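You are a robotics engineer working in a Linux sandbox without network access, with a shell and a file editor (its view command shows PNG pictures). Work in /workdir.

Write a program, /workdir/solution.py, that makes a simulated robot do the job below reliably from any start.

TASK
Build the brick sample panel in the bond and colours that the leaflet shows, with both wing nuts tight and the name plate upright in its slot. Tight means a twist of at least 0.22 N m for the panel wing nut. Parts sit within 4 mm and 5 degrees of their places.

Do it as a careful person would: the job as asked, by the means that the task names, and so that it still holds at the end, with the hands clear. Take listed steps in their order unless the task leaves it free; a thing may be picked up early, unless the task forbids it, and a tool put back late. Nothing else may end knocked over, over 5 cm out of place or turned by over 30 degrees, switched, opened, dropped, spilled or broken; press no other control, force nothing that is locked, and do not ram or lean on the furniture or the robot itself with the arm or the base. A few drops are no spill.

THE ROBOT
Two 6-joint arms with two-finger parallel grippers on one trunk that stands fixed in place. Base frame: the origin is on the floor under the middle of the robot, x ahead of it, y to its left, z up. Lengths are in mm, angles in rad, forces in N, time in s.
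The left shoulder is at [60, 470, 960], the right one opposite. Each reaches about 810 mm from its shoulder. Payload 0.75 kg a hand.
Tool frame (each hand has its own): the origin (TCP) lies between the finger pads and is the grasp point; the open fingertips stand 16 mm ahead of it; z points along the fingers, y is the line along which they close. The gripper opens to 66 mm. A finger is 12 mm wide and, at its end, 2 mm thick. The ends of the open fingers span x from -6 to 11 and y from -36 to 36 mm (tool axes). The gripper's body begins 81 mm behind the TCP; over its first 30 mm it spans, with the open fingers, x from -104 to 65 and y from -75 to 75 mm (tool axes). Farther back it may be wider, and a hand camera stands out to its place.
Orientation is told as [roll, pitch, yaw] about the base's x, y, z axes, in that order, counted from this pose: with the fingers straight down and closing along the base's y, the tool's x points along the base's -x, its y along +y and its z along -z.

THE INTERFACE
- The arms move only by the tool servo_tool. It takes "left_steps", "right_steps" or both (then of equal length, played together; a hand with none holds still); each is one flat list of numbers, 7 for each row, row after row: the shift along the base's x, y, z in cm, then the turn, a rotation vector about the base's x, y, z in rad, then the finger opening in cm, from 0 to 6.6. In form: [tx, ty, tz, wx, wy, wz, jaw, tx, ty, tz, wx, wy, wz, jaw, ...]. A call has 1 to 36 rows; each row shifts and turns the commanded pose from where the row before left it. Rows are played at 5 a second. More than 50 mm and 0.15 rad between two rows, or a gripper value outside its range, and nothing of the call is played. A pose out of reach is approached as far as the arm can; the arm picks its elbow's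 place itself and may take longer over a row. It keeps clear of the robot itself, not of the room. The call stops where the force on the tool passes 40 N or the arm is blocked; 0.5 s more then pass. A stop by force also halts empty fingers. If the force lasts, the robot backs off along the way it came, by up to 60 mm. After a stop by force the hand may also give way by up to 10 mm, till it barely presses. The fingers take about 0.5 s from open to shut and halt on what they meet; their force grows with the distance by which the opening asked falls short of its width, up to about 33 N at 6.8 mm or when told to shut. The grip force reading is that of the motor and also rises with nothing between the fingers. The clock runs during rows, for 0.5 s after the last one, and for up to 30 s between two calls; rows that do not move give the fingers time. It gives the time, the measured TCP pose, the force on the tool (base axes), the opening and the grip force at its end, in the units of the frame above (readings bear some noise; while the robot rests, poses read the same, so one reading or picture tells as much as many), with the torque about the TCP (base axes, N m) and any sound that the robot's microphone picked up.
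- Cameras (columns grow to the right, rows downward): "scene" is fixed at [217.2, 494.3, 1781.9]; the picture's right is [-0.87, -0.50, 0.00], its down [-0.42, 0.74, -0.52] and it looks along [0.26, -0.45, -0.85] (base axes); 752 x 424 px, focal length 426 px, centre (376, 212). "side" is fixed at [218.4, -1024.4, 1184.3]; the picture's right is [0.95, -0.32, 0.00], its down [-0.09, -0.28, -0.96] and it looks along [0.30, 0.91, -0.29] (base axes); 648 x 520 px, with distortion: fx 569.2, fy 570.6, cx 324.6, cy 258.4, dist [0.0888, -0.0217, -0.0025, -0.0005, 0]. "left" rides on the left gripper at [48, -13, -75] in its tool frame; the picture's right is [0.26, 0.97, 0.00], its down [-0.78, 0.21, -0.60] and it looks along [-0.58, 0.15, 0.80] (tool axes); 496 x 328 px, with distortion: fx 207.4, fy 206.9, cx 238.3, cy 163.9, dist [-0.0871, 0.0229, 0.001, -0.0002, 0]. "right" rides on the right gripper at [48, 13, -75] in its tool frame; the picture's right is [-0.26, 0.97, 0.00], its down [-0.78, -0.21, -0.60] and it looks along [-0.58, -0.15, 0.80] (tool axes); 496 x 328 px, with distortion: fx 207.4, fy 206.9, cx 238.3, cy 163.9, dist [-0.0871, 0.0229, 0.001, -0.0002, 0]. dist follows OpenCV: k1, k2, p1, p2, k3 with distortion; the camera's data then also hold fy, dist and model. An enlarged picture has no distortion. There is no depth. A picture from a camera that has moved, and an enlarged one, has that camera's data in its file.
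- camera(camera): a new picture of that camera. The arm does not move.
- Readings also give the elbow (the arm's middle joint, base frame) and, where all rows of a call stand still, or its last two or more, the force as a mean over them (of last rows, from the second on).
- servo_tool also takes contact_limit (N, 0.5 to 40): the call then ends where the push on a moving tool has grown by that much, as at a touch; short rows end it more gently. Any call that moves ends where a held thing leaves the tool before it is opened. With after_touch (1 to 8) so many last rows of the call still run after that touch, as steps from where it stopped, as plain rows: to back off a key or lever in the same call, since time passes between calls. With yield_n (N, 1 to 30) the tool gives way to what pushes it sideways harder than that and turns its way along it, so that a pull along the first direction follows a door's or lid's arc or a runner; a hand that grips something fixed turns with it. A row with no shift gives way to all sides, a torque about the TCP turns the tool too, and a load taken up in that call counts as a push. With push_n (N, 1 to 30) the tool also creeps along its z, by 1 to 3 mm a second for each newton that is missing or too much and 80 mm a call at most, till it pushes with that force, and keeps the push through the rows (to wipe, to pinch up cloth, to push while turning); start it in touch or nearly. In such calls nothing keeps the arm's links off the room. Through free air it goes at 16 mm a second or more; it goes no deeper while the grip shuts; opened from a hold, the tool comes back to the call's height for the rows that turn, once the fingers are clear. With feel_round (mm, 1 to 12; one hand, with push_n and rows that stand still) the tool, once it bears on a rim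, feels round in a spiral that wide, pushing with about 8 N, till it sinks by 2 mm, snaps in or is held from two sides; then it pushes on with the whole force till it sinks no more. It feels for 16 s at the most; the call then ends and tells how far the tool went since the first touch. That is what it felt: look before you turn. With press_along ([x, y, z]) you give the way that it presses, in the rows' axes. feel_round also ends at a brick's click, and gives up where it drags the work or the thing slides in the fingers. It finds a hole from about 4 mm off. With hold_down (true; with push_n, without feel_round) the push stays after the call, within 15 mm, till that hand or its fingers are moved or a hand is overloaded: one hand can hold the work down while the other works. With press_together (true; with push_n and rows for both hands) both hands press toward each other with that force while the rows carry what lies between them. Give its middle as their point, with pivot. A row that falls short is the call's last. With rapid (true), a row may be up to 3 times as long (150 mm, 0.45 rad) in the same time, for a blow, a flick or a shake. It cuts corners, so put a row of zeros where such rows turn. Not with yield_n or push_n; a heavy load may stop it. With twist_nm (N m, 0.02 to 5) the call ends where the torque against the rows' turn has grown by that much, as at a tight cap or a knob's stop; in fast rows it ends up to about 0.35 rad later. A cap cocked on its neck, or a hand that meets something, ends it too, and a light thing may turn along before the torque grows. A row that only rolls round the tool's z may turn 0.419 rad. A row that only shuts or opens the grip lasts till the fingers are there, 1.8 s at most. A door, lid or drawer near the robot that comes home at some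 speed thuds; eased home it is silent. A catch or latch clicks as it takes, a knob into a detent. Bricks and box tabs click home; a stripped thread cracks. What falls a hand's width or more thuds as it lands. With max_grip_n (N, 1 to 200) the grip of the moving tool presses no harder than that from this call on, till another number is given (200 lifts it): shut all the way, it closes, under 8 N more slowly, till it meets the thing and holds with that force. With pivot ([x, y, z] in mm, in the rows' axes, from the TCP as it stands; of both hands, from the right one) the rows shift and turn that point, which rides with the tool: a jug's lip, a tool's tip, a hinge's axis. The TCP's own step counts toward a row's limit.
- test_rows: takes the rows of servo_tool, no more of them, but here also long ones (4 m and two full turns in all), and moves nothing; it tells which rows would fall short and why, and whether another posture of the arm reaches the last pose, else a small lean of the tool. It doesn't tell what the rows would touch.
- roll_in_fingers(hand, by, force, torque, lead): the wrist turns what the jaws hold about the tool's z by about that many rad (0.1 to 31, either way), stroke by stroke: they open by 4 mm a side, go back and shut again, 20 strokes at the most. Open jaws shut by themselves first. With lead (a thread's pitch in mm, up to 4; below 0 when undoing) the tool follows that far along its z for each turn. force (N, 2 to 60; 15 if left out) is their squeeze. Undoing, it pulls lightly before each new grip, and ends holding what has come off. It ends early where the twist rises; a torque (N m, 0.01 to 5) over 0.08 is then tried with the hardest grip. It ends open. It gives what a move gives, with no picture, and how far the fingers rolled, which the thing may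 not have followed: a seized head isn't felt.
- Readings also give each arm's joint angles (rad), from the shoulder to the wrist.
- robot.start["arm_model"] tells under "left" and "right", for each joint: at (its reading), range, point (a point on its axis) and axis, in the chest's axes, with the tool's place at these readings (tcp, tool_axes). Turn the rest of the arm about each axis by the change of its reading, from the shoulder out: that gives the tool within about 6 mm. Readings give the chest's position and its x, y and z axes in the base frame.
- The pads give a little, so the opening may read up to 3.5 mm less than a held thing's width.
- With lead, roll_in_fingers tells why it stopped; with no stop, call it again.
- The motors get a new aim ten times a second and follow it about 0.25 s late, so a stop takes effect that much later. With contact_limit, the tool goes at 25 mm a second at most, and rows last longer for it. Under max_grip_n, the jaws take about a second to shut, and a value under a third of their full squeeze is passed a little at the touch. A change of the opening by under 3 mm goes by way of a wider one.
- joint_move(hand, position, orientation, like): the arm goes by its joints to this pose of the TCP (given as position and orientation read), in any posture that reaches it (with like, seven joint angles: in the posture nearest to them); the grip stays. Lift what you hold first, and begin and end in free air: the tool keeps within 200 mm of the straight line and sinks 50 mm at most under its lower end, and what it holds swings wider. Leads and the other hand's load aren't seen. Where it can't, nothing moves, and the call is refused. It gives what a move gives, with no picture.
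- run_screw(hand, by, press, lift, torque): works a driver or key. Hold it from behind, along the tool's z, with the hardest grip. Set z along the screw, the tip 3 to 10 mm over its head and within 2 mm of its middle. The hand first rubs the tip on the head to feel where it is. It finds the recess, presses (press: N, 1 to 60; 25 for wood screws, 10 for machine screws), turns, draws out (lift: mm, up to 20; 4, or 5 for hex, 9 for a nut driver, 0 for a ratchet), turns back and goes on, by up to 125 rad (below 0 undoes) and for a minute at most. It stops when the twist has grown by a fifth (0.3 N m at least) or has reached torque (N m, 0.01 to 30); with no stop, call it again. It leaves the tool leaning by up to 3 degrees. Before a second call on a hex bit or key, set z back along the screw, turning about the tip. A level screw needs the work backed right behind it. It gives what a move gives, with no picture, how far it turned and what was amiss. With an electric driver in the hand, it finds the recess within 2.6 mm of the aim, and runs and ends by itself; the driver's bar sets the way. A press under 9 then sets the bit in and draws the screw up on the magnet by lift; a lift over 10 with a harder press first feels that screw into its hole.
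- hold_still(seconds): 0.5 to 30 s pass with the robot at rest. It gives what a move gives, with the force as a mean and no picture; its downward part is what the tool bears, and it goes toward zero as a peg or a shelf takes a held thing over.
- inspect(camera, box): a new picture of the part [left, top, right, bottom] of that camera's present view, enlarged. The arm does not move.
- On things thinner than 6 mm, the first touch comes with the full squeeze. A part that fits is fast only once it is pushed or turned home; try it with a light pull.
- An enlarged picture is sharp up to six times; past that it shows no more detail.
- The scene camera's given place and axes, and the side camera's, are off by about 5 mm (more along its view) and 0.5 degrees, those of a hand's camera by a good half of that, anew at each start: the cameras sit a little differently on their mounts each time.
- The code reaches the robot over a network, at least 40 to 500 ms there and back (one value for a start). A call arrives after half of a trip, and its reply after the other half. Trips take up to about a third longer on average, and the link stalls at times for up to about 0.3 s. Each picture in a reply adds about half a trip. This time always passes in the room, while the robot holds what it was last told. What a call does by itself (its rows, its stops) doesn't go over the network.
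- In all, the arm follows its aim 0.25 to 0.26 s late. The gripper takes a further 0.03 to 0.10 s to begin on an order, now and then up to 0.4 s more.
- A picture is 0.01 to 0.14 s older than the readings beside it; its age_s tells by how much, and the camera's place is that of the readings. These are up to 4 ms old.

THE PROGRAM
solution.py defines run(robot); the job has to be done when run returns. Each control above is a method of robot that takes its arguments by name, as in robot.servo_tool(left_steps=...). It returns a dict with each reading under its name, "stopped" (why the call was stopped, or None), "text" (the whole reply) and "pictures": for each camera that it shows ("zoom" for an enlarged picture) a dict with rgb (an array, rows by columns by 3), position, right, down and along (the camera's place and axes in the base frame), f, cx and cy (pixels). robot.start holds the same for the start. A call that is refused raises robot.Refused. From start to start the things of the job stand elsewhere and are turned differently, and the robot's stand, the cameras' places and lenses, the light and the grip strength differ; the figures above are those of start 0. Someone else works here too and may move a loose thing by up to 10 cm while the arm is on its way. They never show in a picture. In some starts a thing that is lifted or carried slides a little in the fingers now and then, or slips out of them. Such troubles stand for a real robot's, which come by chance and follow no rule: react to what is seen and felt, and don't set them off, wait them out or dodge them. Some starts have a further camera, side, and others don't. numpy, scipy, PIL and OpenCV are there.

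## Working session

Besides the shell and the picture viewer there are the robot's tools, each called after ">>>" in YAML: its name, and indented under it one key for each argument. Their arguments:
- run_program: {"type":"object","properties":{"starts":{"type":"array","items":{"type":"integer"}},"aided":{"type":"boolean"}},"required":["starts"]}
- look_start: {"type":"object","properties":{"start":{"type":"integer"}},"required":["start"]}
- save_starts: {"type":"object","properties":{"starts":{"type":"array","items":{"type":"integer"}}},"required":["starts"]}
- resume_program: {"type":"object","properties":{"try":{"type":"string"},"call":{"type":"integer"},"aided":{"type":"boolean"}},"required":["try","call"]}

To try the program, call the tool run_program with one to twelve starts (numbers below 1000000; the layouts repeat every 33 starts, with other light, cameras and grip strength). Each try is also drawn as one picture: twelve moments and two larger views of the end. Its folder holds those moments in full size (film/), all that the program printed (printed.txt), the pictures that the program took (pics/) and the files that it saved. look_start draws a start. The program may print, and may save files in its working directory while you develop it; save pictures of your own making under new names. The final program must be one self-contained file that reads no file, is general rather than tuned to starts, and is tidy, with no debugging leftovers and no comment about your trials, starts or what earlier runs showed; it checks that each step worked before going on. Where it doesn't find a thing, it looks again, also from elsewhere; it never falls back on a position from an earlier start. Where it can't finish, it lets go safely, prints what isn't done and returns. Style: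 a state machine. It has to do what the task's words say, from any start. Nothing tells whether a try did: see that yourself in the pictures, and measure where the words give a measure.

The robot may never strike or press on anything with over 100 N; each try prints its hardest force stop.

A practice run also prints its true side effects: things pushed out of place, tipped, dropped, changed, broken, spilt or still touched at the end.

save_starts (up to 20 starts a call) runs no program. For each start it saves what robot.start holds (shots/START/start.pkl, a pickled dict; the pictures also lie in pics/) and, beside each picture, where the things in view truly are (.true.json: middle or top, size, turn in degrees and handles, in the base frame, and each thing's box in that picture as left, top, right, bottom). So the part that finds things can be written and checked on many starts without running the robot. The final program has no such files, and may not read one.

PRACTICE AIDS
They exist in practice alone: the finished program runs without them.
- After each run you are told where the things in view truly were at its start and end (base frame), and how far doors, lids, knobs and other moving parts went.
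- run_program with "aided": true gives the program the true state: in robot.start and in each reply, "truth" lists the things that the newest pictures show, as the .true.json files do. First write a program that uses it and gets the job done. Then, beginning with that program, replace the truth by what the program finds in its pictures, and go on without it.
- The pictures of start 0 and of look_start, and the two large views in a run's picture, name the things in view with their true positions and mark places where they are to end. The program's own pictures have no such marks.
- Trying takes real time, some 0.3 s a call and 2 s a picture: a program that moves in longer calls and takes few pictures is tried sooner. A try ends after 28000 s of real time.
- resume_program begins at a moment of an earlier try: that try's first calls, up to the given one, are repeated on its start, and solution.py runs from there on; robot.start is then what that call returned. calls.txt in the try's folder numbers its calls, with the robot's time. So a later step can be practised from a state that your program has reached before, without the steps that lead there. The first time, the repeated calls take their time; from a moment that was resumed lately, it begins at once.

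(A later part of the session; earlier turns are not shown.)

```bash
cd /workdir; cat src/70_slips* src/72_rails* src/74_plate*
```

```text
# Laying a slip. The panel is too far away to set one down upright: it lands leaning, with its near lower edge
# against the near lip, and the near finger then stands it up.
SLIP_DEPTH,SLIP_JAW,RAISING_JAW,HOVER,ENTRY=15.,34.,28.,66.,-6.
def leaning(seat,lean,x,y=0.,z=0.):
    """A slip's pose when it leans toward the robot and has its near lower edge at x, y, z from its seat."""
    return seat@frame(ry(-lean),(x,y,z))@frame(p=SLIP_THICK/2*EX)
def raising(seat,grip,lean,more):
    """Tool poses and openings with which the near fingertip stands a leaning slip up, while the tool leans more."""
    corner=np.array([TIP_X0 if grip[2,0]>0 else TIP_X1,0,TIP_Z]); _,y,z=apply(grip,corner); poses=[]
    parts=np.array([0,0.1,0.25,0.45,0.65,0.85,1]); jaws=np.interp(parts,[0,0.45],[SLIP_THICK+1,RAISING_JAW])
    for part,jaw in zip(parts,jaws):
        R=(leaning(seat,lean+more*part,0)@grip)[:3,:3]; height=z+(SLIP_HEIGHT-12-z)*part
        point=apply(leaning(seat,lean*(1-part)+2*DEG*part,-10.5),[-SLIP_THICK/2,y,height])
        poses.append(tool_with(R,corner-np.sign(grip[0,1])*jaw/2*EY,point))
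    return poses,jaws
def way_to_lay(hand,seat,grip,least=0.):
    """The least lean at which a slip in this grip can be landed, the lean for coming in, and the tool's further lean."""
    def clear(lean,x,z): return hand.room_at([leaning(seat,lean,x,0,z)@grip],SLIP_THICK+4)>5
    def stands(lean,more):
        steps,_=raising(seat,grip,lean,more)
        return hand.room_at([steps[3],steps[-1],back(steps[-1],35)],SLIP_JAW)>4
    for lean in np.arange(12,49,2)*DEG:
        if lean>=least and clear(lean-DEG,ENTRY-1,0) and clear(lean,ENTRY-1,0) and clear(lean,-12,-2):
            high=next((lean+extra for extra in np.arange(0,25,2)*DEG if all(clear(lean+extra*part,ENTRY-1,HOVER*part) for part in (1,0.65,0.3))),None)
            more=next((more for more in np.arange(0,17,4)*DEG if stands(lean,more)),None)
            if high is not None and more is not None: return lean,high,more
    return None
def slip_grips(hand,most=70):
    return [top_grip(SLIP_HEIGHT,SLIP_DEPTH,-hand.side*tilt,-hand.side*camera_side) for tilt in np.arange(0,most+1,10)*DEG for camera_side in (1,-1)]
def grips_to_lay(hand,seat):
    """Grips in which a slip can be laid on its seat, the best first, and the least lean that they need."""
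    rated=[]
    for number,grip in enumerate(slip_grips(hand,50)):
        way=way_to_lay(hand,seat,grip)
        if way: rated.append((np.dot(way,[1,0.2,0.2])+0.12*abs(grip[1,2])+4*DEG*(number%2),number,way[0],grip))
    return [grip for *_,grip in sorted(rated)],min([lean for _,_,lean,_ in rated],default=np.inf)
def course_floor(course): return CHANNEL_FLOOR+course*(SLIP_HEIGHT+WEB)

class SlipStep(Step):
    """A course is laid from the left; each slip is slid against the one before it, and the last comes down along its rod."""
    def __init__(self,world,course,number):
        kinds=COURSES[course]; lengths=[2*shape_of(kind).high[1] for kind in kinds]
        super().__init__(world,kinds[number],f'the {kinds[number]} slip {number+1} of course {course+1}')
        self.z,self.last=course_floor(course),number==len(kinds)-1; self.grip=self.way=self.thuds=None; self.least_lean=0.
        self.y,self.toward,self.aside=ROD_Y-4-sum(lengths[:number])-lengths[number]/2,1,4+2*number
        if self.last: self.y,self.toward,self.aside=4-ROD_Y+lengths[number]/2,-1,-2
    def seat(self): return self.world.base.pose@place(0,self.y,self.z)
    def fetch(self):
        things=self.stock(); options=[]
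        for hand in self.world.hands.values():
            grips,lean=grips_to_lay(hand,self.seat()); at_hand=any(thing.pose[1,3]*hand.side>0 for thing in things)
            options.append((lean-8*DEG*at_hand,hand.side,hand,grips)); dbg.say(hand.name,'lean',lean/DEG)
        *_,self.hand,grips=min(options)
        if not grips: raise Trouble(f'the place of {self.name} cannot be reached')
        self.part=fetch(self.hand,things,grips,slip_grips)
    def plan(self):
        self.grip=inverse(self.part.local); self.way=way_to_lay(self.hand,self.seat(),self.grip,self.least_lean)
        if self.way is None: raise Trouble(f'the {self.kind} slip cannot be laid in this grip')
        dbg.say('lean',np.array(self.way)/DEG)
    def at(self,x,y,z):
        """The tool's pose when the slip's near lower edge is at x, z from the seat and y beyond it."""
        return leaning(self.seat(),np.interp(z,[0,HOVER],self.way[:2]),x,self.toward*y,z)@inverse(self.part.local)
    def edge(self):
        """The x, y and z of both ends of the slip's near lower edge."""
        ends=[[-SLIP_THICK/2,y,0] for y in (self.part.shape.low[1],self.part.shape.high[1])]
        return apply(inverse(self.seat())@self.part.pose,ends).T
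    def focus(self): return apply(self.seat(),[-15,0,40]),1.2*FULL
    def watch(self,poses):
        middle,end=self.focus()[0],self.part.shape.high[1]
        points=middle+[[0,y,z] for y in (-end,0,end) for z in (0,60)]
        watch(self.hand.other,points,middle+[-190,-170*self.hand.side,150],room_needed(self.hand,poses))
    def fit(self):
        hand=self.hand; self.plan(); self.watch([self.at(ENTRY,0,z) for z in (0,72,140)])
        hand.travel(self.at(ENTRY,-max(self.aside,3),HOVER+4)); self.part.loosen(pad_doubt(inverse(self.part.local),2,1.5)); self.look(); dbg.true(self.part,'hover')
        self.plan(); self.enter(); hand.move(self.at(ENTRY,-self.aside,9),step=15,touch=True)
        self.look(); dbg.true(self.part,'low'); dbg.say('edge',self.edge()); self.land(); self.stand_up()
    def enter(self):
        """Lowers the slip beside its neighbour; the last of a course has to find its gap."""
        hand=self.hand
        for attempt in range(4):
            hand.settle(self.at(ENTRY,-max(self.aside,1),HOVER),tolerance=1.2,tries=2)
            if not self.last: return
            hand.move(*(self.at(ENTRY,attempt-self.aside,z) for z in (HOVER-2,SLIP_HEIGHT-18)),step=9,touch=True)
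            self.part.loosen(pad_doubt(inverse(self.part.local),1,1.5)); self.world.look(hand.other.name); dbg.say('gap',self.edge())
            if self.edge()[2].max()<SLIP_HEIGHT-7: return
        raise Trouble(f'the {self.kind} slip does not go into its gap')
    def land(self):
        """Sets the near lower edge down in the channel and draws it against the near lip; over the lip it is lifted again."""
        hand=self.hand; ahead,pull,depth,way_in=0,11,4,[self.at(ENTRY,3,7),self.at(ENTRY-1,2,-3)]
        for _ in range(7):
            why=hand.move(*way_in,self.at(ahead-pull,2,-depth),step=4,touch=True,landing=True)
            x,_,z=self.edge(); way_in=[]; dbg.say('landed',self.edge(),ahead,depth,pull)
            if x.min()<-12.5 or x.min()<-11.5 and z.mean()>1.7:
                ahead,pull,depth=min(ahead-10.5-x.min(),5),11,4
                hand.move(self.at(x.mean(),-1,12),step=6,touch=True); hand.settle(self.at(ENTRY,-1,12),tolerance=1.5,tries=2)
                self.part.loosen(pad_doubt(inverse(self.part.local),1,1.5)); self.look(); way_in=[self.at(ENTRY+ahead/2,2,z) for z in (7,-3)]
            elif why or x.min()>-6.5 and hand.reading('force')[0]>20: break
            elif z.mean()>1.7: depth,pull=depth+2,pull+0.8*(x.max()>-8)
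            elif x.max()>-9: pull+=1.2
            else: return
        if x.min()<-12.5 or x.max()>-7 or z.mean()>3:
            self.least_lean=min(self.way[0]+7*DEG,30*DEG); hand.move(self.at(x.mean(),-1,20),step=8,touch=True)
            raise Trouble(f'the {self.kind} slip does not go into the channel')
    def stand_up(self):
        hand=self.hand; self.thuds=self.world.thuds; lean,_,more=self.way; steps,_=raising(self.seat(),inverse(self.part.local),lean,more)
        let_go(hand,self.seat(),doubt_of((2,1.5,1),(0.3,6,0.4)),self.world.base)
        here=hand.pose; ahead=shifted(here,2*here[:3,1]*np.sign(here[0,1]))
        hand.play([hand.joints_for(T) for T in (here,here,ahead,ahead)],[0,24,24,24],touch=True)
        hand.play([hand.joints_for(T) for T in steps[2:]],[RAISING_JAW+1]*5,touch=True)
        hand.move(back(hand.pose,35),step=15,jaw=SLIP_JAW)
    def check(self):
        self.find(0.3 if self.world.thuds==self.thuds else 0.5); shift,turn=self.misfit(); dbg.true(self.part,'stood'); dbg.say('rel',shift,turn/DEG,self.part.match)
        return (np.abs(shift)<[2.5,3,1.8]).all() and norm(turn)<3.5*DEG and (self.last or shift[1]>-1.8)
    def mend(self):
        """The far finger tips the slip back between the fingers, and it is lifted a little and landed anew."""
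        hand,slip,seat,grip=self.hand,self.part,self.seat(),self.grip; along=self.misfit()[0][1]; lean,_,more=self.way
        behind=tool_with((leaning(seat,lean+more,0)@grip)[:3,:3],FINGERTIP+np.sign(grip[0,1])*21*EY,apply(slip.pose,[17,0,50]))
        held=leaning(seat,lean+4*DEG,-9.5,along); deep=back(held@grip,-7); self.watch([behind,back(behind,60)])
        hand.travel(back(behind,25),42,ignore=[slip]); hand.settle(back(behind,25),tolerance=1.5,tries=2); hand.move(behind,step=10)
        poses=between(behind,deep,4,1); hand.play([hand.joints_for(T) for T in poses],np.linspace(40,24,len(poses)),touch=True)
        hand.move(held@grip,step=4,touch=True); hand.grip(0)
        if hand.gap<SLIP_THICK/2: self.forget()
        slip.put(hand.pose@inverse(grip),doubt_of(1,1)); shut_on(hand,slip,grip)
        slip.loosen(pad_doubt(grip,2,1.5)); hand.move(self.at(ENTRY,-2,12)); self.look(); dbg.true(slip,'again'); self.land(); self.stand_up()
# Threading a rail. One hand lifts it from the table, the other takes it over from the front, with
# a level tool, sets one hole after the other on its rod and lets it down.
RAIL_HEIGHT=WEB+2*LIP
HOLES=np.array([[0,ROD_Y,LIP],[0,-ROD_Y,LIP]])
ROD_TIPS=np.array([[0,ROD_Y,ROD_TOP],[0,-ROD_Y,ROD_TOP]])
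def rail_grips(hand,places):
    """Grips from above, at these distances from the middle toward the hand's side."""
    return [top_grip(RAIL_HEIGHT,RAIL_HEIGHT-1-5.4*np.sin(tilt),-hand.side*tilt,-hand.side*camera_side,along*hand.side)
        for along in places for tilt in np.array([30,40,45,20,10])*DEG for camera_side in (1,-1)]
def draw_near(giver,rail,grips):
    """Draws a rail over the table, by a fingertip in its channel, till the giver can pick it up in one of the grips."""
    world=giver.world; planes=world.obstacles([rail,world.table])
    def moved(distance): return rail.pose@place(-distance,0,0)
    def at(x,z): return tool_with(pointing(0.7*azimuth_to(hand,rail.pose[:3,3]),lean),[TIP_X1,0,TIP_Z],apply(rail.pose,[x,0,LIP+WEB+z]))
    free=itertools.takewhile(lambda distance:is_free(planes,rail,moved(distance),5),range(30,171,15))
    distance=next((distance for distance in free if rated_grips(giver,rail,moved(distance-20),grips)),None)
    if distance is None: return
    for hand,lean in itertools.product((giver,giver.other),np.arange(25,51,5)*DEG):
        if hand.room_at([at(3,40),at(3,3),at(-9-distance,3),at(-distance,40)],0,[rail],berth=BERTH)>3: break
    else: return
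    make_room(hand,[at(3,40),at(-distance,40)]); hand.travel(at(3,40),0); confirm(hand,rail); hand.settle(at(3,12),tolerance=1.5,tries=2); dbg.say('pick','DRAW',hand.name,distance,lean/DEG)
    hand.move(at(3,-3),at(-9-distance,-3),at(-6-distance,0),step=12,touch=True); dbg.state(hand,'drawn'); hand.move(at(-distance,40),step=15)
    poses=[moved(part) for part in np.arange(distance,-4,-5)]; rail.put(poses[0],lying(2,1))
    views={hand.name:world.picture(hand.name),'scene':world.picture('scene',middle_of(rail),RAIL_LENGTH)}
    world.locate(rail,poses,lying(3,2),views); dbg.true(rail,'drawn')
def front_grip(hand,depth):
    return tool_with(pointing(-20*DEG*hand.side,np.pi/2,hand.side*np.pi/2),FINGERTIP,np.array([depth-RAIL_WIDTH/2,-2*hand.side,RAIL_HEIGHT/2]))
def over_rods(base,offsets):
    """A rail's pose when its left and right holes lie at these offsets from the rods' tips."""
    left,right=ROD_TIPS+offsets; y=unit(left-right)
    return base.pose@tool_with(axes(EZ-y*y[2],y),HOLES[0],left)
def hole_offsets(base,rail): return apply(inverse(base.pose)@rail.pose,HOLES)-ROD_TIPS
def stirring(attempt):
    """Level shifts along a spiral out and back, wider at each attempt, that help a hole down the tip of its rod."""
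    parts=np.linspace(0,1,19)[1:] if attempt else []
    return [(1.5+0.5*attempt)*np.sin(np.pi*part)*rz(6*np.pi*part+attempt)[0] for part in parts]
def thread(hand,seat,deep):
    """Puts the held rail on the rods, the far hole first, and lets it drop on its seat; deep tells of a grip over its whole width."""
    world,rail,watcher=hand.world,hand.held,hand.other; far=int(hand.side>0); tips=apply(world.base.pose,ROD_TIPS)
    def offsets(at_far,at_near): return np.outer(np.roll([at_far,at_near],far),EZ)
    def at(offsets): return over_rods(world.base,offsets)@inverse(held)
    def look(both):
        world.look(watcher.name,tips[far],130)
        if both: world.look('scene',tips[1-far],150)
        dbg.say('holes',hole_offsets(world.base,rail))
    held=rail.local; lowest=(inverse(world.base.pose)@seat())[2,3]+LIP-ROD_TOP+(40 if deep else 13)
    watch(watcher,tips,tips[far]+[-150,70*watcher.side,70],room_needed(hand,[hand.pose]+[shifted(at(offsets(10,24)),[x,0,0]) for x in (0,-60,-120)]))
    hand.travel(at(offsets(25,39))); rail.loosen(pad_doubt(inverse(held),1.5,1))
    for _ in range(2):
        look(True); held=rail.local; hand.settle(at(offsets(6,20)),apply(held,HOLES),0.8,3)
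    for hole,aim in ((far,offsets(-7,9)),(1-far,np.maximum(offsets(-12,-9),lowest))):
        free=np.array([[1,1,0],[1,1,0]]) if hole==far else np.outer(np.arange(2)==hole,EX)
        for attempt in range(6):
            hand.move(at(aim),*(at(aim+free*shift) for shift in stirring(attempt)),step=4,turn=0.02,touch=True)
            rail.loosen(doubt_of(0.3,(1,0.4,0.2))); look(hole!=far); seen=hole_offsets(world.base,rail)[hole]
            if seen[2]<-3.5: break
            aim=aim-0.5*free*seen-(aim[:,2].mean()>max(lowest,-12))*offsets(2,4)
        else: raise Trouble('a hole of the rail does not go on its rod')
    hand.move(at(offsets(lowest,lowest)),step=12,touch=True); dbg.state(hand,'low'); dbg.true(rail)
    let_go(hand,seat(),doubt_of((1,1,3),(0.6,2,0.2)),world.base); hand.send([hand.aim]*4,np.linspace(18,52 if deep else 19,4))
    here=shifted(hand.pose,-10*deep*EZ); hand.move(back(here,28),back(here,50),step=7,touch=True)

class RailStep(Step):
    def __init__(self,world,course,slips):
        super().__init__(world,'rail',f'the rail on course {course+1}'); self.below=slips
        self.z,self.deep=course_floor(course)+SLIP_HEIGHT-LIP,course<len(COURSES)-1
    def seat(self): return self.world.base.pose@place(0,0,self.z)
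    def focus(self): return self.seat()[:3,3],RAIL_LENGTH
    def fetch(self):
        self.hand=self.world.hands['right' if self.seat()[1,3]<0 else 'left']; giver=self.hand.other
        rail,grips=min(self.stock(),key=lambda rail:rail.pose[0,3]),rail_grips(giver,[40])
        for _ in range(2):
            if not rated_grips(giver,rail,rail.pose,grips): draw_near(giver,rail,grips)
        self.part=fetch(giver,[rail],grips,lambda hand:rail_grips(hand,[0,25,50,70]))
        hand_over(giver,place(480,20*self.hand.side,960),front_grip(self.hand,RAIL_WIDTH+2 if self.deep else 11))
    def fit(self): thread(self.hand,self.seat,self.deep)
    def check(self):
        self.find(); shift,turn=self.misfit(); dbg.true(self.part,'seated'); dbg.say('rel',shift,turn/DEG,self.part.match)
        return norm(shift)<3.5 and norm(turn)<4*DEG
# The name plate. The panel leaves no room for an upright hand, so the plate goes into the mouth of its slot
# leaning and with one corner first; the near finger then stands it up, and it drops in.
PLATE_DIP,FORK=4*DEG,14.
def plate_grips(hand,tilts,along,depth):
    return [top_grip(PLATE_HEIGHT,depth,-hand.side*tilt*DEG,-hand.side*camera_side,along*hand.side) for tilt in tilts for camera_side in (1,-1)]
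def pick_from_holder(hand,plate):
    """Takes the plate with the least lean that reaches it, and draws it out along that lean."""
    for lean,upright in itertools.product(np.array([0,5,10,12,14,17])*DEG,plate_grips(hand,(30,25,35),36,10)):
        grip=turned(upright,ry(-lean),(PLATE_HEIGHT-6)*EZ); T=plate.pose@grip
        if hand.room_at([T,back(T,30),back(T,60),shifted(T,20*EZ)],jaw_for(plate,grip),[plate],0.3)>2:
            return pick(hand,plate,grip,[plate.pose[:3,:3]@[-(14+z)*np.tan(lean),0,z] for z in (2,18)])
    raise Trouble('the name plate cannot be reached')

class PlateStep(Step):
    """The hand on the holder's side passes the plate to the other one, which reaches the slot better."""
    def __init__(self,world):
        super().__init__(world,'plate','the name plate'); self.lean=self.grip=None
    def seat(self): return self.world.base.pose@place(SLOT_X,0,FOOT_THICK)
    def leaning(self,lean,x,y,z,dip=0.):
        """The plate's pose when its near lower corner on the right is at x, y, z from the right end of the slot's mouth."""
        return self.seat()@frame(ry(-lean)@rx(dip),(x,y-SLOT_LENGTH/2,z+SLOT_TOP-FOOT_THICK))@frame(p=(PLATE_THICK/2,PLATE_LENGTH/2,0))
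    def at(self,x,y,z,dip): return self.leaning(self.lean,x,y,z,dip)@inverse(self.part.local)
    def corners(self):
        """The x, y and z of both near lower corners, in the same measure."""
        ends=[[-PLATE_THICK/2,y,0] for y in (-PLATE_LENGTH/2,PLATE_LENGTH/2)]
        return (apply(inverse(self.seat())@self.part.pose,ends)-[0,-SLOT_LENGTH/2,SLOT_TOP-FOOT_THICK]).T
    def least_lean(self,grip):
        for lean in np.arange(14,37,2)*DEG:
            poses=[self.leaning(lean,*at)@grip for at in ((2,6,25,PLATE_DIP),(2,6,-4,PLATE_DIP),(-4,-2,-6),(FORK/2-3+34*np.sin(lean),1,-5))]
            if self.hand.room_at(poses,FORK+4,[self.part])>3: return lean
        return np.inf
    def fetch(self):
        self.hand,self.part=self.world.hands['right'],self.stock()[0]; hand,giver,plate=self.hand,self.hand.other,self.part
        pick_from_holder(giver,plate); spot=frame(ry(-15*DEG),(450,0,850)); shown=room_needed(giver,[spot@inverse(plate.local)],True)
        def fits(grip): return all(room_between(own,balls)>4 for own in room_needed(hand,[spot@grip]) for balls in shown)
        hand_over(giver,spot,min(plate_grips(hand,(20,15,25,30),28,13),key=lambda grip:self.least_lean(grip)+(not fits(grip))))
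    def focus(self): return apply(self.seat(),[0,0,30]),170
    def fit(self):
        hand=self.hand; self.lean=self.least_lean(inverse(self.part.local)); dbg.say('lean',self.lean/DEG)
        if self.lean==np.inf: raise Trouble('the name plate cannot be set in with this grip')
        middle=apply(self.seat(),[0,0,25]); points=middle+[[0,y,z] for y in (-50,0,50) for z in (0,40)]
        watch(hand.other,points,middle+[-130,130,110],room_needed(hand,[self.at(2,6,z,PLATE_DIP) for z in (0,60,120)]))
        hand.travel(self.at(2,6,25,PLATE_DIP))
        for _ in range(3):
            self.part.loosen(pad_doubt(inverse(self.part.local),2,1.5)); self.look(); dbg.true(self.part,'hover')
            hand.settle(self.at(2,6,6,PLATE_DIP),tolerance=1,tries=3); self.look()
            if self.land(): return self.stand_up()
            hand.move(self.at(0,3,15,PLATE_DIP),step=6,touch=True)
        raise Trouble('the name plate does not go into its slot')
    def land(self):
        """Draws the low corner into the slot and against its end, and then lets the other corner down."""
        hand=self.hand
        hand.move(self.at(2,6,-3,PLATE_DIP),self.at(-4,6,-6,PLATE_DIP),step=3,touch=True); dbg.say('corner',self.corners()); dbg.state(hand)
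        hand.move(self.at(-4,-4,-6,PLATE_DIP),step=3,touch=True); dbg.say('slid',self.corners()); dbg.state(hand)
        hand.move(self.at(-4,-3,-7,-0.5*DEG),step=3,turn=0.02,touch=True); dbg.say('level',self.corners()); dbg.state(hand)
        self.part.loosen(pad_doubt(inverse(self.part.local),1,1.5)); self.look(); x,_,z=self.corners(); dbg.say('seen',self.corners()); dbg.true(self.part)
        return z.max()<0.3 and x.min()>-5
    def fork(self,x,jaw):
        """The tool's pose with the tip of the near pad at x from the near face of the plate in its place."""
        corner=np.array([TIP_X0 if self.grip[2,0]>0 else TIP_X1,0,TIP_Z]); R=(self.leaning(self.lean,0,0,0)@self.grip)[:3,:3]
        return tool_with(R,corner-np.sign(self.grip[0,1])*jaw/2*EY,apply(self.seat(),[x-PLATE_THICK/2,apply(self.grip,corner)[1],PLATE_HEIGHT-9]))
    def stand_up(self):
        hand=self.hand; self.grip=inverse(self.part.local); here=hand.pose; ahead=shifted(here,3*here[:3,1]*np.sign(here[0,1]))
        let_go(hand,self.seat(),doubt_of((1,1,2),(1.5,5,0.5)),self.world.base)
        hand.play([hand.joints_for(T) for T in (here,ahead,ahead)],[5,FORK,FORK],touch=True)
        hand.move(self.fork(0,FORK),step=3,touch=True); dbg.say('miss',difference(self.fork(0,FORK),hand.pose)[:3])
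        hand.move(back(hand.pose,35),step=12,touch=True)
    def check(self):
        self.find(); shift,turn=self.misfit(); dbg.true(self.part,'stood'); dbg.say('rel',shift,turn/DEG,self.part.match)
        return norm(shift)<3 and norm(turn)<3.5*DEG
```

```bash
cd /workdir; cat src/76_nuts* src/80_job*; cat sol_full.py lib.py dev.py build.py ed.py
```

```text
# A wing nut. No wrist gets above the rods, so a level hand swings round the rod, a quarter turn at a time,
# with the wings in turn along its fingers and across them.
SWING_LEAN,SWING,SWING_JAW,PITCH,MOST_STROKES=87*DEG,45*DEG,58.,1.25,50
TWIST,SOFT_GRIP,FULL_GRIP=0.3,16.,200.
def bend_wrist(hand,way,jaw):
    """Takes the wrist through its straight posture, in the free air near the hand's home."""
    if hand.wrist!=way:
        q=np.array([0.25,-0.25,2.05,0,0.3*hand.wrist,0]); hand.travel(hand.pose_at(q),jaw)
        hand.play(list(np.linspace(hand.q,hand.q*[1,1,1,1,-1,1],5)[1:]))
    if hand.wrist!=way: raise Trouble(f'the {hand.name} wrist does not bend over')
def rod_foot(hand): return apply(hand.world.base.pose,[0,hand.side*ROD_Y,0])
def facing(hand): return azimuth_to(hand,rod_foot(hand))
def at_wings(hand,swing,height):
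    """The level tool round a nut whose underside is at this height, with its pads above the rod's tip."""
    foot=rod_foot(hand)
    return tool_with(pointing(facing(hand)+swing,SWING_LEAN),[FINGERTIP[0],0,-2],np.r_[foot[:2],max(height+22,foot[2]+ROD_TOP+9.5)])
def nut_grips(leans): return [tool_with(pointing(azimuth,lean*DEG),FINGERTIP-7*EZ,17*EZ) for lean in leans for azimuth in (0,np.pi)]
def hub_grips():
    return [top_grip(HUB_HEIGHT,HUB_HEIGHT-2-5.4*abs(np.sin(tilt)),tilt,side) for tilt in np.array([25,-25,40,-40,0])*DEG for side in (1,-1)]

class NutStep(Step):
    def __init__(self,world,name):
        super().__init__(world,'nut',f'the {name} wing nut'); self.hand=world.hands[name]; self.tight,self.idle_twists=False,[]
    def seat(self): return self.world.base.pose@place(0,self.hand.side*ROD_Y,course_floor(len(COURSES)))
    def focus(self): return rod_foot(self.hand)+ROD_TOP*EZ,90
    def height(self): return self.part.pose[2,3]-self.seat()[2,3]
    def fetch(self):
        nearest=min(self.stock(),key=lambda nut:norm(nut.pose[:3,3]-shoulder(self.hand.side)))
        grips=[grip for grip in nut_grips((48,52,42,36,30)) if self.swing_in(grip)>0]
        self.part=fetch(self.hand,[nearest],grips,lambda hand:nut_grips((30,15,45,0))+hub_grips())
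    def on_rod(self,swing,z,grip=None):
        """The tool's pose when the nut in this grip, or the one that is held, is upright at z over the rod's tip."""
        tip=rod_foot(self.hand)+ROD_TOP*EZ; T=place(*tip+z*EZ)@(inverse(self.part.local) if grip is None else grip)
        return turned(T,rz(facing(self.hand)+swing-np.arctan2(T[1,2],T[0,2])),tip)
    def swing_in(self,grip):
        """How far to each side the hand can swing round the rod in this grip."""
        for swing in np.arange(30,5,-5)*DEG:
            poses=[self.on_rod(swing,z,grip) for z in (20,-8)]+[back(self.on_rod(-swing,-8,grip),distance) for distance in (0,45)]
            if self.hand.room_at(poses,54)>2: return swing
        return 0.
    def fit(self):
        self.start_on_rod(); self.run_down()
    def start_on_rod(self):
        world,hand,nut=self.world,self.hand,self.part; tip=rod_foot(hand)+ROD_TOP*EZ
        swing=self.swing_in(inverse(nut.local)); dbg.say('swing',swing/DEG)
        watch(hand.other,[tip,tip+30*EZ],tip+[-130,-170*hand.side,50],room_needed(hand,[self.on_rod(k*swing,z) for k in (-1,1) for z in (0,60)]))
        hand.travel(self.on_rod(swing,20)); nut.loosen(pad_doubt(inverse(nut.local),2,5)); self.look(); dbg.say('nut',nut.pose[:3,3]-tip,tilt_of(nut.pose)/DEG,nut.match)
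        for _ in range(4):
            hand.settle(self.on_rod(swing,4),[nut.local[:3,3]],0.7,3); self.look(); dbg.say('nut',nut.pose[:3,3]-tip,tilt_of(nut.pose)/DEG,nut.match); hand.settle(self.on_rod(swing,3),[nut.local[:3,3]],0.7,2)
            hand.move(self.on_rod(swing,-9),step=3,touch=True); nut.loosen(pad_doubt(inverse(nut.local),1,3)); self.look(); dbg.say('nut',nut.pose[:3,3]-tip,tilt_of(nut.pose)/DEG,nut.match)
            if nut.pose[2,3]<tip[2]-1.5 and norm(nut.pose[:2,3]-tip[:2])<2.5: break
        else: raise Trouble('the wing nut does not go on its rod')
        hand.move(self.on_rod(-swing,-9),touch=True); dbg.state(hand,'turned')
        let_go(hand,place(*tip-6*EZ,yaw_of(nut.pose)),doubt_of((0.3,0.3,1.5),(1,1,6)),world.base)
        hand.grip(54); hand.move(back(hand.pose,45),step=15,touch=True); self.look(); dbg.say('nut',nut.pose[:3,3]-tip,tilt_of(nut.pose)/DEG,nut.match)
    def run_down(self):
        """Spins the nut down till it stalls, and then turns it on slowly till its twist is felt."""
        hand,nut=self.hand,self.part; stalled=self.tight=False
        hand.other.travel(home(hand.other)); bend_wrist(hand,-1,SWING_JAW)
        hand.travel(back(at_wings(hand,0,nut.pose[2,3]+5),60),SWING_JAW); self.find_nut(); hand.move(at_wings(hand,0,nut.pose[2,3]),step=20)
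        for number in range(MOST_STROKES):
            if stalled:
                self.tight=self.tighten(); hand.grip(SWING_JAW,2,max_grip_n=FULL_GRIP); self.find_nut(); stalled=False
                if self.tight: break
            else:
                stalled=not self.spin(); hand.play([hand.q]*2+self.arc(SWING),SWING_JAW,max_grip_n=FULL_GRIP)
                if stalled or number%8==7:
                    lag=self.find_nut(); stalled=lag>10*DEG or stalled and self.height()<3
        hand.move(back(hand.pose,60),step=20); bend_wrist(hand,1,SWING_JAW)
    def swing(self): return wrap(np.arctan2(*self.hand.pose[1::-1,2])-facing(self.hand))
    def wings(self):
        """A swing at which the wings lie along the fingers."""
        return yaw_of(self.part.pose)+np.pi/2-facing(self.hand)
    def joints_at(self,swing): return self.hand.joints_for(at_wings(self.hand,swing,self.part.pose[2,3]))
    def arc(self,end,turn=0.135):
        qs=list(map(self.joints_at,np.linspace(self.swing(),end,int(abs(end-self.swing())/turn)+2)[1:]))
        if any(q is None for q in qs): raise Trouble(f'the {self.hand.name} hand cannot swing round the rod')
        return qs
    def twist(self): return self.hand.reading('wrist_torque')[2]
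    def note_turn(self,turn):
        self.part.put(self.part.pose@place(0,0,turn*PITCH/2/np.pi,turn),doubt_of((0.2,0.2,0.5),(0.3,0.3,5)),self.world.base)
    def spin(self):
        """One quick stroke; tells whether the nut has followed. Along the wings a soft grip limits the twist, across them the pads slip."""
        hand=self.hand; square=wrap(self.wings()-25*DEG,np.pi/2)+25*DEG; along=abs(wrap(self.wings()-square,np.pi))<np.pi/4
        if abs(self.swing()-min(square,SWING))>5*DEG: hand.play(self.arc(min(square,SWING)))
        dbg.say('start',self.swing()/DEG,square/DEG,along,(hand.pose-at_wings(hand,self.swing(),self.part.pose[2,3]))[:3,3],np.array(hand.reading('wrist_torque'))*100)
        aims=[hand.aim]*2+hand.aims(self.arc(-SWING))[0][1:]
        most=TWIST if along or self.height()>1.2 else TWIST/2
        why=hand.send(aims+aims[-1:],[0]*(len(aims)+1),twist_nm=most,max_grip_n=SOFT_GRIP if along else FULL_GRIP); dbg.state(hand,f'end at {self.swing()/DEG:.0f} {why}')
        if hand.gap<1:
            self.find()
            raise Trouble(f'the fingers have missed {self.name}')
        self.note_turn(self.swing()-square); followed=not why and (hand.gap<WING_THICK-0.15 if along else hand.gap>33)
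        if followed: self.idle_twists.append(self.twist())
        return followed
    def tighten(self):
        """One stroke in small steps, in which the squeeze, too, turns the nut onward; tells whether the nut's twist was felt."""
        hand=self.hand; step=8*DEG; idle=np.median(self.idle_twists or [0.15])
        wide=next((swing for swing in (55*DEG,50*DEG) if all(self.joints_at(k*(swing+DEG)) is not None for k in (-1,1))),SWING)
        wings=(self.wings()+wide-step)%np.pi-wide+step; start=min(wings,wide); along=wings-start<55*DEG
        hand.play(self.arc(start)); hand.grip(0,max_grip_n=SOFT_GRIP if along else FULL_GRIP); dbg.state(hand,f'tighten {wings/DEG:.0f} {start/DEG:.0f} {idle}')
        for swing in np.linspace(start,-wide,int((start+wide)/step)+2)[1:]:
            hand.play(self.arc(swing,0.05),touch=True); dbg.state(hand,f'at {self.swing()/DEG:.0f}')
            if self.twist()-idle>TWIST: break
        self.note_turn(self.swing()-start-(wings-start)*(hand.gap<WING_THICK+4))
        return self.twist()-idle>TWIST
    def find_nut(self):
        """Looks at the nut on its rod; gives the angle by which it is not where the hand has turned it."""
        world,hand,nut=self.world,self.hand,self.part; yaw=yaw_of(nut.pose); doubt=doubt_of((0.2,0.2,0.8),(0.3,0.3,5))
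        poses=[place(*rod_foot(hand)[:2],max(nut.pose[2,3],self.seat()[2,3]),yaw+turn) for turn in np.arange(0,180,15)*DEG]
        nut.put(poses[0],doubt/2,world.base); world.locate(nut,poses,doubt,{hand.name:world.picture(hand.name)})
        dbg.say('height',self.height(),'lag',wrap(yaw_of(nut.pose)-yaw,np.pi)/DEG,nut.match); dbg.true(nut)
        return abs(wrap(yaw_of(nut.pose)-yaw,np.pi))
    def check(self): return self.tight and self.height()<3.5
    def passable(self): return self.tight
    def mend(self): self.run_down()
# The job as a state machine
def panel_steps(world):
    for course,kinds in enumerate(COURSES):
        slips=[SlipStep(world,course,number) for number in range(len(kinds))]
        yield from slips+[RailStep(world,course,slips)]

class Job:
    """Each state is a method that returns the next state. A trouble in any state leads to recover."""
    def __init__(self,robot):
        self.world=world=World(robot); self.troubles=0
        self.steps=[*panel_steps(world),PlateStep(world),NutStep(world,'right'),NutStep(world,'left')]
    @property
    def step(self): return self.steps[0]
    def run(self):
        state=self.start
        while state is not None:
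            try: dbg.say('STATE',state.__name__,self.steps and self.step.name); state=state()
            except (Trouble,self.world.robot.Refused) as trouble:
                print(f'Trouble: {trouble}'); dbg.trouble(self); state=self.after_trouble(state)
        for step in self.steps: print(f'Not done: {step.name}')
    def after_trouble(self,state):
        if state in (self.give_up,self.finish): return self.finish if state==self.give_up else None
        self.troubles+=1; self.step.troubles+=1
        return self.recover if self.step.troubles<=4 and self.troubles<=12 else self.give_up
    def start(self):
        for hand in self.world.hands.values():
            self.world.learn(hand.name,self.world.lenses[hand.name],hand.fingers); hand.take_over()
        return self.survey
    def survey(self):
        survey(self.world)
        return self.choose
    def choose(self):
        if not self.steps: return self.finish
        part=self.step.part
        if part not in self.world.things: return self.review if self.step.below else self.fetch
        return self.check if part.parent is self.world.base else self.fit if part.parent is self.step.hand else self.fetch
    def review(self):
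        """Before a rail goes on, looks whether its slips still stand, and takes up again the step of one that does not."""
        self.world.look('scene',*self.step.focus()); dbg.say('review',*[step.part.match for step in self.step.below])
        doubtful=[step for step in self.step.below if step.part.match is not None and step.part.match<0.18]
        self.step.below=[]; self.steps[:0]=doubtful
        return self.choose
    def fetch(self):
        self.step.fetch()
        return self.fit
    def fit(self):
        self.step.fit()
        return self.check
    def check(self):
        if not self.step.check():
            if self.step.mends<2: return self.mend
            if not self.step.passable(): return self.give_up
        self.steps.pop(0); dbg.mark(self.world)
        return self.choose
    def mend(self):
        self.step.mends+=1; self.step.mend()
        return self.check
    def recover(self):
        """Keeps a part that is still held for fitting, for another try; else clears the hands and looks over the table."""
        for hand in self.world.hands.values(): drop_lost(hand)
        step=self.step
        if step.part is not None and step.part.parent in (step.hand,self.world.base) and step.part in self.world.things: return self.choose
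        for hand in self.world.hands.values(): clear(hand)
        return self.survey
    def give_up(self):
        for hand in self.world.hands.values(): drop_lost(hand); clear(hand)
        return self.finish
    def finish(self):
        for hand in self.world.hands.values(): hand.travel(home(hand))
        return None

def drop_lost(hand):
    """Forgets a thing that has left the fingers."""
    if has_lost(hand): hand.world.things.remove(hand.held); hand.load=0.; hand.grip(10)
def clear(hand):
    """Leaves a hand empty, a little back from where it was and with its wrist bent the usual way."""
    if hand.held is not None: set_aside(hand,lambda spot:True)
    elif hand.jaw==0 and hand.gap>1.5: hand.grip(hand.gap+14)
    if hand.clearance()(hand.q)<10: hand.move(back(hand.pose,40),step=15,touch=True)
    bend_wrist(hand,1,None)
def run(robot): Job(robot).run()
import sys; sys.path.insert(0,'/workdir')
from dev import *
def run(robot): session(robot,test)
def test(robot): Job(robot).run()
"""development loader: all parts of src in one namespace, with the logging hooks"""
import glob as _g
class _Quiet:
    def __getattr__(self,k): return lambda *a,**k: None
class _Dbg:
    to=_Quiet()
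    def __getattr__(self,k): return getattr(self.to,k)
dbg=_Dbg()
for _f in sorted(_g.glob('/workdir/src/*.py')): exec(compile(open(_f).read(),_f,'exec'),globals())
def tilt_of(T): return np.arccos(np.clip(T[2,2],-1,1))
import lib,pickle,time,glob,json,os,traceback
from lib import *
np.set_printoptions(precision=2,suppress=True,linewidth=220)
def f1(a,n=1): return '['+' '.join(f'{v:.{n}f}' for v in np.ravel(a))+']'
class Log:
    def __init__(s,n=0,pics=True): s.f=open('log.txt','w'); s.n=n; s.k=0; s.rec=[]; s.truth=None; s.t=0; s.pics=pics; s.t0=time.time(); s.pic=None; s.w=None
    def say(s,*a): print(f'#{s.n} {s.t:.0f}s',*[f1(x) if isinstance(x,np.ndarray) else round(x,2) if isinstance(x,float) else x for x in a],file=s.f,flush=True)
    def called(s,w,c,a,r):
        s.n+=1; s.t=r.get('time',s.t); s.w=w
        if r.get('truth'): s.truth=r['truth']
        for p in r.get('pictures',{}).values(): s.pic=p
        extra=[l for l in r['text'].split('\n') if not l.startswith(('time','left_','right_','chest','pictures','truth','left joints','right joints','taken','stops so')) and 'an f, cx' not in l]
        if extra: s.say('TEXT',str(extra)[:260])
    def keep(s,w,name,view,tag=''):
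        d=dict(view=view.__dict__|{'rgb':view.rgb.astype(np.uint8)},cam=name,tag=tag,eye=w.cameras[name].pose,scene=[(b.kind,b.pose) for b in w.bodies()],truth=s.truth,
            r={a:b for a,b in w.readings.items() if a not in('pictures','text','arm_model','truth')},n=s.n,load={h:w.hands[h].load for h in SIDE})
        pickle.dump(d,open(f'shot{s.k:03d}.pkl','wb')); s.k+=1; return s.k-1
    def learnt(s,w,name,view,start,quality,n,size):
< truncated lines 230-240 >
...('| true',f1(t['centre'],0),wrap(t['yaw']+90,180),t['tilt']) if t and norm(t['centre']-c)<120 else ()))
    def mark(s,obj,tag=''):
        w=getattr(obj,'world',obj); keep=w.robot,w.readings; w.robot=None; w.readings={a:b for a,b in w.readings.items() if a!='pictures'}
        pickle.dump(obj,open(f'state{s.n:04d}.pkl','wb')); w.robot,w.readings=keep; s.say('MARK',tag,f'real {time.time()-s.t0:.0f}s')
    def rated(s,*a): pass
    def trouble(s,job): s.say('TROUBLE',traceback.format_exc()[-700:])
    def close(s): pickle.dump(s.rec,open('rec.pkl','wb'))
def restore(robot,run,n):
    obj=pickle.load(open(glob.glob(f'/workdir/runs/{run}*/state{n:04d}.pkl')[0],'rb')); w=getattr(obj,'world',obj); w.robot=robot
    if 'left_position' in robot.start: w.readings=robot.start
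    dbg.to.n=n; return obj
def session(robot,f):
    dbg.to=Log(); dbg.to.truth=robot.start.get('truth')
    try: f(robot)
    except Exception: dbg.say(traceback.format_exc()[-900:]); dbg.to.w and dbg.mark(dbg.to.w,'crash')
    finally: dbg.close()
def populate(w,truth,doubt=1.0):
    pl=[t for t in truth if t['name']=='name plate'][0]['centre']; B=place(pl[0]-20,pl[1]-335,740)
    w.base=w.add('base',B,lying(0.3,0.03)); w.table.parent,w.table.offset=w.base,np.eye(4); w.add('leaflet',place(35,-290,0),lying(15,2),w.base); rank={}
    for t in sorted(truth,key=lambda t:t['centre'][0]):
        T=place(*t['centre'][:2],740,wrap(np.radians(t['yaw']+90),np.pi)); left=t['centre'][1]>0; d=lying(0.4*doubt,0.35*doubt)
        if t['name']=='brick slip':
            k=rank[left]=rank.get(left,-1)+1; w.add('full '+(['buff','brown','brown'],['brown','red','brown'])[left][k],T,d)
        if t['name']=='half brick slip': w.add('half '+('red' if left else 'buff'),T,d)
        if t['name']=='joint rail': w.add('rail',T,d)
        if t['name']=='name plate': w.add('plate',frame(p=HOLDER_FLOOR*EZ),doubt_of((0.4,0.7,0.2),(0.1,2,0.4)),w.add('holder',T,d))
        if t['name']=='panel wing nut': w.add('nut',T,d)
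def begin(robot):
    w=World(robot); populate(w,robot.start['truth'])
    for h in w.hands.values(): w.learn(h.name,w.lenses[h.name],h.fingers)
    for n in w.lenses: w.learn(n,w.lenses[n])
    for h in w.hands.values(): h.take_over()
    return w,w.hands['left'],w.hands['right']
def last(k=-1): return sorted(glob.glob('/workdir/runs/*'))[k]
def rundir(run): return last() if run=='-' else glob.glob(f'/workdir/runs/{run}*')[0]
def load(run,i):
    d=pickle.load(open(f'{rundir(run)}/shot{i:03d}.pkl','rb')); v=View.__new__(View); v.__dict__.update(d['view']); v.rgb=v.rgb.astype(np.float32); d['view']=v; return d
def draw(view,eye,scene,scale=1.5,edges=True,gain=1,black=False):
    im=cv2.resize(np.clip(view.rgb[:,:,::-1]*gain,0,255).astype(np.uint8),None,fx=scale,fy=scale,interpolation=cv2.INTER_CUBIC if scale>1 else cv2.INTER_AREA)
    if edges:
        p=Pieces(view,eye,scene,range(len(scene)))
        if len(p):
            for n,h,k in zip(p.middle,p.half,matches(*p.steps(4,3))):
                a,b=[tuple((((view.pixel(n+s*h*0.6)+0.5)*scale-0.5)*16).astype(int)) for s in (-1,1)]
                cv2.line(im,a,b,(0,255,0) if k>0.25 else (255,0,255),1,cv2.LINE_AA,4)
    if black:
        px=np.mgrid[2:view.size[0]:6,2:view.size[1]:6].reshape(2,-1).T; k=cast(scene,eye[:3,3],view.rays(eye,px))[1]
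        for kind,col in (('black',(0,128,255)),('paper',(255,128,0))):
            for q in px[k==PAINT[kind]]: cv2.circle(im,tuple((q*scale).astype(int)),1,col,-1)
    return im
class Fake:
    """offline robot that only has a start"""
    def __init__(s,n): s.start=pickle.load(open(f'/workdir/shots/{n}/start.pkl','rb')); s.truth=[]; seen=set(); [ (s.truth.append(t),seen.add(str(t['centre']))) for f in sorted(glob.glob(f'/workdir/shots/{n}/pics/*.true.json')) for t in json.load(open(f))['things'] if str(t['centre']) not in seen]

def offline(quiet=False):
    """no robot: the joints go where they are told, and what is believed is true"""
    class Off(Log):
        def __init__(s): s.n=0; s.t=0; s.truth=None; s.rec=[]; s.w=None; s.looks=0
        def say(s,*a):
            if not quiet: print(f'{s.t:.0f}s',*[f1(x) if isinstance(x,np.ndarray) else round(x,2) if isinstance(x,float) else x for x in a])
        def mark(s,*a): pass
        def snap(s,*a,**k): pass
        def true(s,*a): pass
        def state(s,*a): pass
        def trouble(s,job): print(traceback.format_exc()[-700:])
        def close(s): pass
    dbg.to=Off()
    def send(h,aims,jaws,**o):
        r=h.world.readings=dict(h.world.readings); dbg.to.t+=0.7+0.2*len(h.rows(aims,jaws)); r['time']+=1; h.aim,h.jaw=aims[-1],jaws[-1]; gap=h.jaw; dbg.to.w=h.world
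        for t in h.world.things:
            if t.kind.split()[0] in MASS:
                T=inverse(t.pose)@h.pose; line=apply(T,FINGERTIP-4*EZ+np.arange(-35,35,0.25)[:,None]*EY)
                inside=((line>t.shape.low)&(line<t.shape.high)).all(1)
                if inside[90:190].any(): gap=max(gap,inside.sum()/4,20 if t.kind[:4]=='half' else 0)
        r[h.name+'_finger_gap']=gap
    def play(h,qs,jaw=None,touch=False,**o):
        aims=list(qs); h.aim=h.q; h.world.readings=dict(h.world.readings); h.world.readings[h.name+'_joint angles']=np.insert(qs[-1],2,0)
        return send(h,aims,np.broadcast_to(h.jaw if jaw is None else jaw,len(qs)))
    def learn(w,*a,**k):
        dbg.to.looks+=1
        for t in w.things: t.match=0.7
        return 0.7
    def locate(w,thing,poses,doubt,views): thing.match=0.7
    lib.hue_of=lambda *a:None
    World.locate=locate
    Hand.come_to_rest=lambda h:None
    Hand.send,Hand.play,Hand.take_over,World.learn,World.picture=send,play,lambda h:None,learn,lambda *a,**k:None
def fake_world(n):
    r=Fake(n); w=World(r); populate(w,r.truth); return w,w.hands['left'],w.hands['right']

def ld(run,i):
    d=pickle.load(open(f'/workdir/runs/{run}/shot{i:03d}.pkl','rb')); v=View.__new__(View); v.__dict__.update(d['view']); v.rgb=v.rgb.astype(np.float32); d['view']=v; return d
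"""src/*.py -> one formatted file without the logging hooks.  build.py [out]"""
import ast,glob,io,re,sys,textwrap,tokenize,collections
W=120; P=ast._Precedence
class Strip(ast.NodeTransformer):
    def visit_Expr(s,n):
        v=n.value
        return None if isinstance(v,ast.Call) and isinstance(v.func,ast.Attribute) and getattr(v.func.value,'id','')=='dbg' else n
def names(n): return {ast.unparse(x) for x in ast.walk(n) if isinstance(x,(ast.Name,ast.Attribute))}
def split_assign(n):
    if isinstance(n,ast.Assign) and len(n.targets)==1 and isinstance(n.targets[0],ast.Tuple) and isinstance(n.value,ast.Tuple):
        T,V=n.targets[0].elts,n.value.elts
        if len(T)==len(V) and not any(isinstance(x,ast.Starred) for x in T+V) and all(isinstance(t,ast.Name) or len(T)<3 or not any(isinstance(c,ast.Call) for v in V for c in ast.walk(v)) for t in T):
            if all(isinstance(t,ast.Name) or not any(isinstance(c,ast.Call) for v in V[i+1:] for c in ast.walk(v)) for i,t in enumerate(T)) and not any(ast.unparse(t) in names(v) for i,t in enumerate(T) for v in V[i+1:]):
                return [ast.copy_location(ast.Assign([t],v),n) for t,v in zip(T,V)]
    return [n]
def tidy(node,depth=0):
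    for field in ('body','orelse','finalbody','handlers'):
        body=getattr(node,field,None)
        if isinstance(body,list):
            new=[]
            for n in body:
                tidy(n,depth+1); new+=split_assign(n) if isinstance(n,ast.Assign) and (depth==0 or len(ast.unparse(n))+4*depth>96) else [n]
            setattr(node,field,new)
class U(ast._Unparser):
    def visit_Return(s,n):
        if n.value: s.set_precedence(P.TUPLE,n.value)
        super().visit_Return(n)
    def visit_Assign(s,n):
        if isinstance(n.targets[0],ast.Tuple): s.set_precedence(P.TUPLE,n.value)
        super().visit_Assign(n)
    def visit_Call(s,n):
        if len(n.args)==1 and isinstance(n.args[0],ast.GeneratorExp) and not n.keywords:
            s.set_precedence(P.ATOM,n.func); s.traverse(n.func); s.traverse(n.args[0])
        else: super().visit_Call(n)
    def visit_BoolOp(s,n):
        op=s.boolops[n.op.__class__.__name__]; pr=s.boolop_precedence[op]
        with s.require_parens(pr,n):
            def one(v): s.set_precedence(P.NOT,v); s.traverse(v)
            s.interleave(lambda:s.write(f' {op} '),one,n.values)
def tokens(text):
    out=[]; skip=0
    for t in tokenize.generate_tokens(io.StringIO('('+text+')').readline):
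        if t.type==tokenize.FSTRING_START:
            skip+=1
            if skip==1: a=t.start[1]-1
        elif t.type==tokenize.FSTRING_END:
            skip-=1
            if skip==0: out.append(('str',a,t.end[1]-1))
        elif not skip and t.string.strip(): out.append((t.string,t.start[1]-1,t.end[1]-1))
    return out[1:-1]
def scan(text):
    """top-level break points by priority, and top-level bracket pairs"""
    d=0; breaks=collections.defaultdict(list); pairs=[]; toks=tokens(text); comp=False; lam=False; loop=False
    for i,(t,a,b) in enumerate(toks):
        if t in '([{' :
            if d==0: o=a
            d+=1
        elif t in ')]}':
            d-=1
            if d==0: pairs.append((o,a))
        elif d==0:
            spaced=text[a-1:a]==' ' and text[b:b+1]==' '
            if t=='lambda': lam=True
            elif t==':' and lam: lam=False
            elif lam: pass
            elif t=='for': comp=loop=True; breaks[0].append(a)
            elif t=='in' and loop: loop=False
            elif t=='if' and comp: breaks[0].append(a)
            elif t==',' and not loop: breaks[1].append(b)
            elif t=='else': breaks[2].append(a)
            elif t=='if': breaks[2.5].append(a)
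            elif t=='or': breaks[3].append(a)
            elif t=='and': breaks[4].append(a)
            elif t in ('<','>','<=','>=','==','!=') : breaks[5].append(a)
            elif t in ('|','&') and spaced: breaks[6].append(a)
            elif t in ('+','-') and spaced: breaks[7].append(a)
            elif t in ('*','/','@') and spaced: breaks[8].append(a)
    return breaks,pairs
def packed(text,ind):
    """the inside of a bracket"""
    if ind+len(text)<=W: return [' '*ind+text]
    breaks,_=scan(text.rstrip(','))
    if not breaks: return opened(text,ind)
    cuts=[0]+breaks[min(breaks)]+[len(text)]; lines=[]; cur=''
    for a,b in zip(cuts,cuts[1:]):
        if cur and ind+len((cur+text[a:b]).strip())>W: lines.append(cur.strip()); cur=''
        cur+=text[a:b]
    lines.append(cur.strip())
    return sum(([' '*ind+l] if ind+len(l)<=W else packed(l,ind) if len(lines)>1 and scan(l.rstrip(','))[0] and not l.startswith(('for ','if ','else ','or ','and ')) else opened(l,ind) for l in lines),[])
def opened(text,ind):
    _,pairs=scan(text); best=None
    for a,b in pairs:
        if b>a+1 and ind+a+1<=W and ind+len(text)-b<=W:
            lines=[' '*ind+text[:a+1]]+packed(text[a+1:b],ind+4)+[' '*ind+text[b:]]; key=(max(map(len,lines))>W,len(lines),a-b)
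            if best is None or key<best[0]: best=key,lines
    return best[1] if best else [' '*ind+text]
def fold(line):
    if len(line)<=W: return [line]
    text=line.lstrip(); ind=len(line)-len(text)
    if text.startswith('"""'): return textwrap.wrap(text,W,initial_indent=' '*ind,subsequent_indent=' '*ind)
    options=[opened(text,ind)]; m=re.match(r'(return|if|elif|while) ',text); start=m.end() if m else None
    if start is None:
        d=0
        for t,a,b in tokens(text):
            d+=(t in '([{')-(t in ')]}')
            if d==0 and t in ('=','+=','-=','&=','*='): start=b+1
    if start and not text.startswith(('def ','for ')):
        tail=':' if text.endswith(':') else ''; body=text[start:len(text)-len(tail)]; breaks=scan(body)[0]
        if breaks: options.insert(0 if min(breaks)<5 else 1,[' '*ind+text[:start]+'(']+packed(body,ind+4)+[' '*ind+')'+tail])
    return min(options,key=lambda lines:(max(map(len,lines))>W,len(lines)-1.5*(lines is options[0])))
def build():
    out=[]; whole=[]
    for f in sorted(glob.glob('/workdir/src/*.py')):
        src=open(f).read(); tree=Strip().visit(ast.parse(src)); tidy(tree); whole+=tree.body
        head=' '.join(l[2:] for l in src.split('\n') if l.startswith('# ')); last=None
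        if head: out+=['','']+textwrap.wrap(head,W,initial_indent='# ',subsequent_indent='# ')+['']
        for n in tree.body:
            big=isinstance(n,(ast.FunctionDef,ast.ClassDef))
            if isinstance(n,ast.Expr): out+=src[:src.index('"""',3)+3].split('\n')+['']; continue
            if big or last: out+=['','']
            if isinstance(n,ast.Import) and n.names[0].name=='cv2': out.append('')
            lines=U().visit(n).strip('\n').split('\n'); nested=[]
            for i,l in enumerate(lines):
                ind=len(l)-len(l.lstrip())
                if l and nested and ind<=nested[-1]:
                    while nested and ind<=nested[-1]: nested.pop()
                    if out[-1]: out.append('')
                if l.lstrip().startswith('def '): nested.append(ind)
                if not l and lines[i-1].endswith(':'): continue
                out+=fold(l)
            last=big
    text=re.sub(r'\n{4,}','\n\n\n','\n'.join(out))+'\n'
    def plain(t):
        for n in ast.walk(t):
            if isinstance(n,ast.Expr) and isinstance(n.value,ast.Constant): n.value.value=' '.join(n.value.value.split())
        return ast.dump(t)
    assert plain(ast.parse(text))==plain(ast.Module(whole,[])),'changed'
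    assert 'dbg' not in text
    tree=ast.parse(text); used=collections.Counter(n.id if isinstance(n,ast.Name) else n.attr for n in ast.walk(tree) if isinstance(n,(ast.Name,ast.Attribute)) and isinstance(n.ctx,ast.Load))
    for n in ast.walk(tree):
        if isinstance(n,(ast.FunctionDef,ast.ClassDef)) and not used[n.name] and n.name[:2]!='__': print('unused',n.name)
        if isinstance(n,(ast.Name,ast.Attribute)) and isinstance(n.ctx,ast.Store) and not used[k:=getattr(n,'id',None) or n.attr] and k!='_': print('unused',k)
        if isinstance(n,ast.FunctionDef):
            load={x.id for x in ast.walk(n) if isinstance(x,ast.Name) and isinstance(x.ctx,ast.Load)}
            for k in {x.id for x in ast.walk(n) if isinstance(x,ast.Name) and isinstance(x.ctx,ast.Store)}|{a.arg for a in n.args.args}:
                if k not in load|{'_','self'}: print('unused in',n.name,k)
    print(len(text.split('\n')),'lines; too long:',[i+1 for i,l in enumerate(text.split('\n')) if len(l)>W])
    return text
if __name__=='__main__': open(sys.argv[1] if len(sys.argv)>1 else '/workdir/clean.py','w').write(build())
def sub(name,old,new,count=1):
    import glob
    p=glob.glob(f'/workdir/src/{name}*')[0]; s=open(p).read()
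    assert s.count(old)>=1,(name,old)
    assert count!=1 or s.count(old)==1,('many',name,old)
    open(p,'w').write(s.replace(old,new))
def cut(name,start,end,new):
    import glob
    p=glob.glob(f'/workdir/src/{name}*')[0]; s=open(p).read(); a=s.index(start); b=s.index(end,a) if end else len(s)
    open(p,'w').write(s[:a]+new+s[b:])
```

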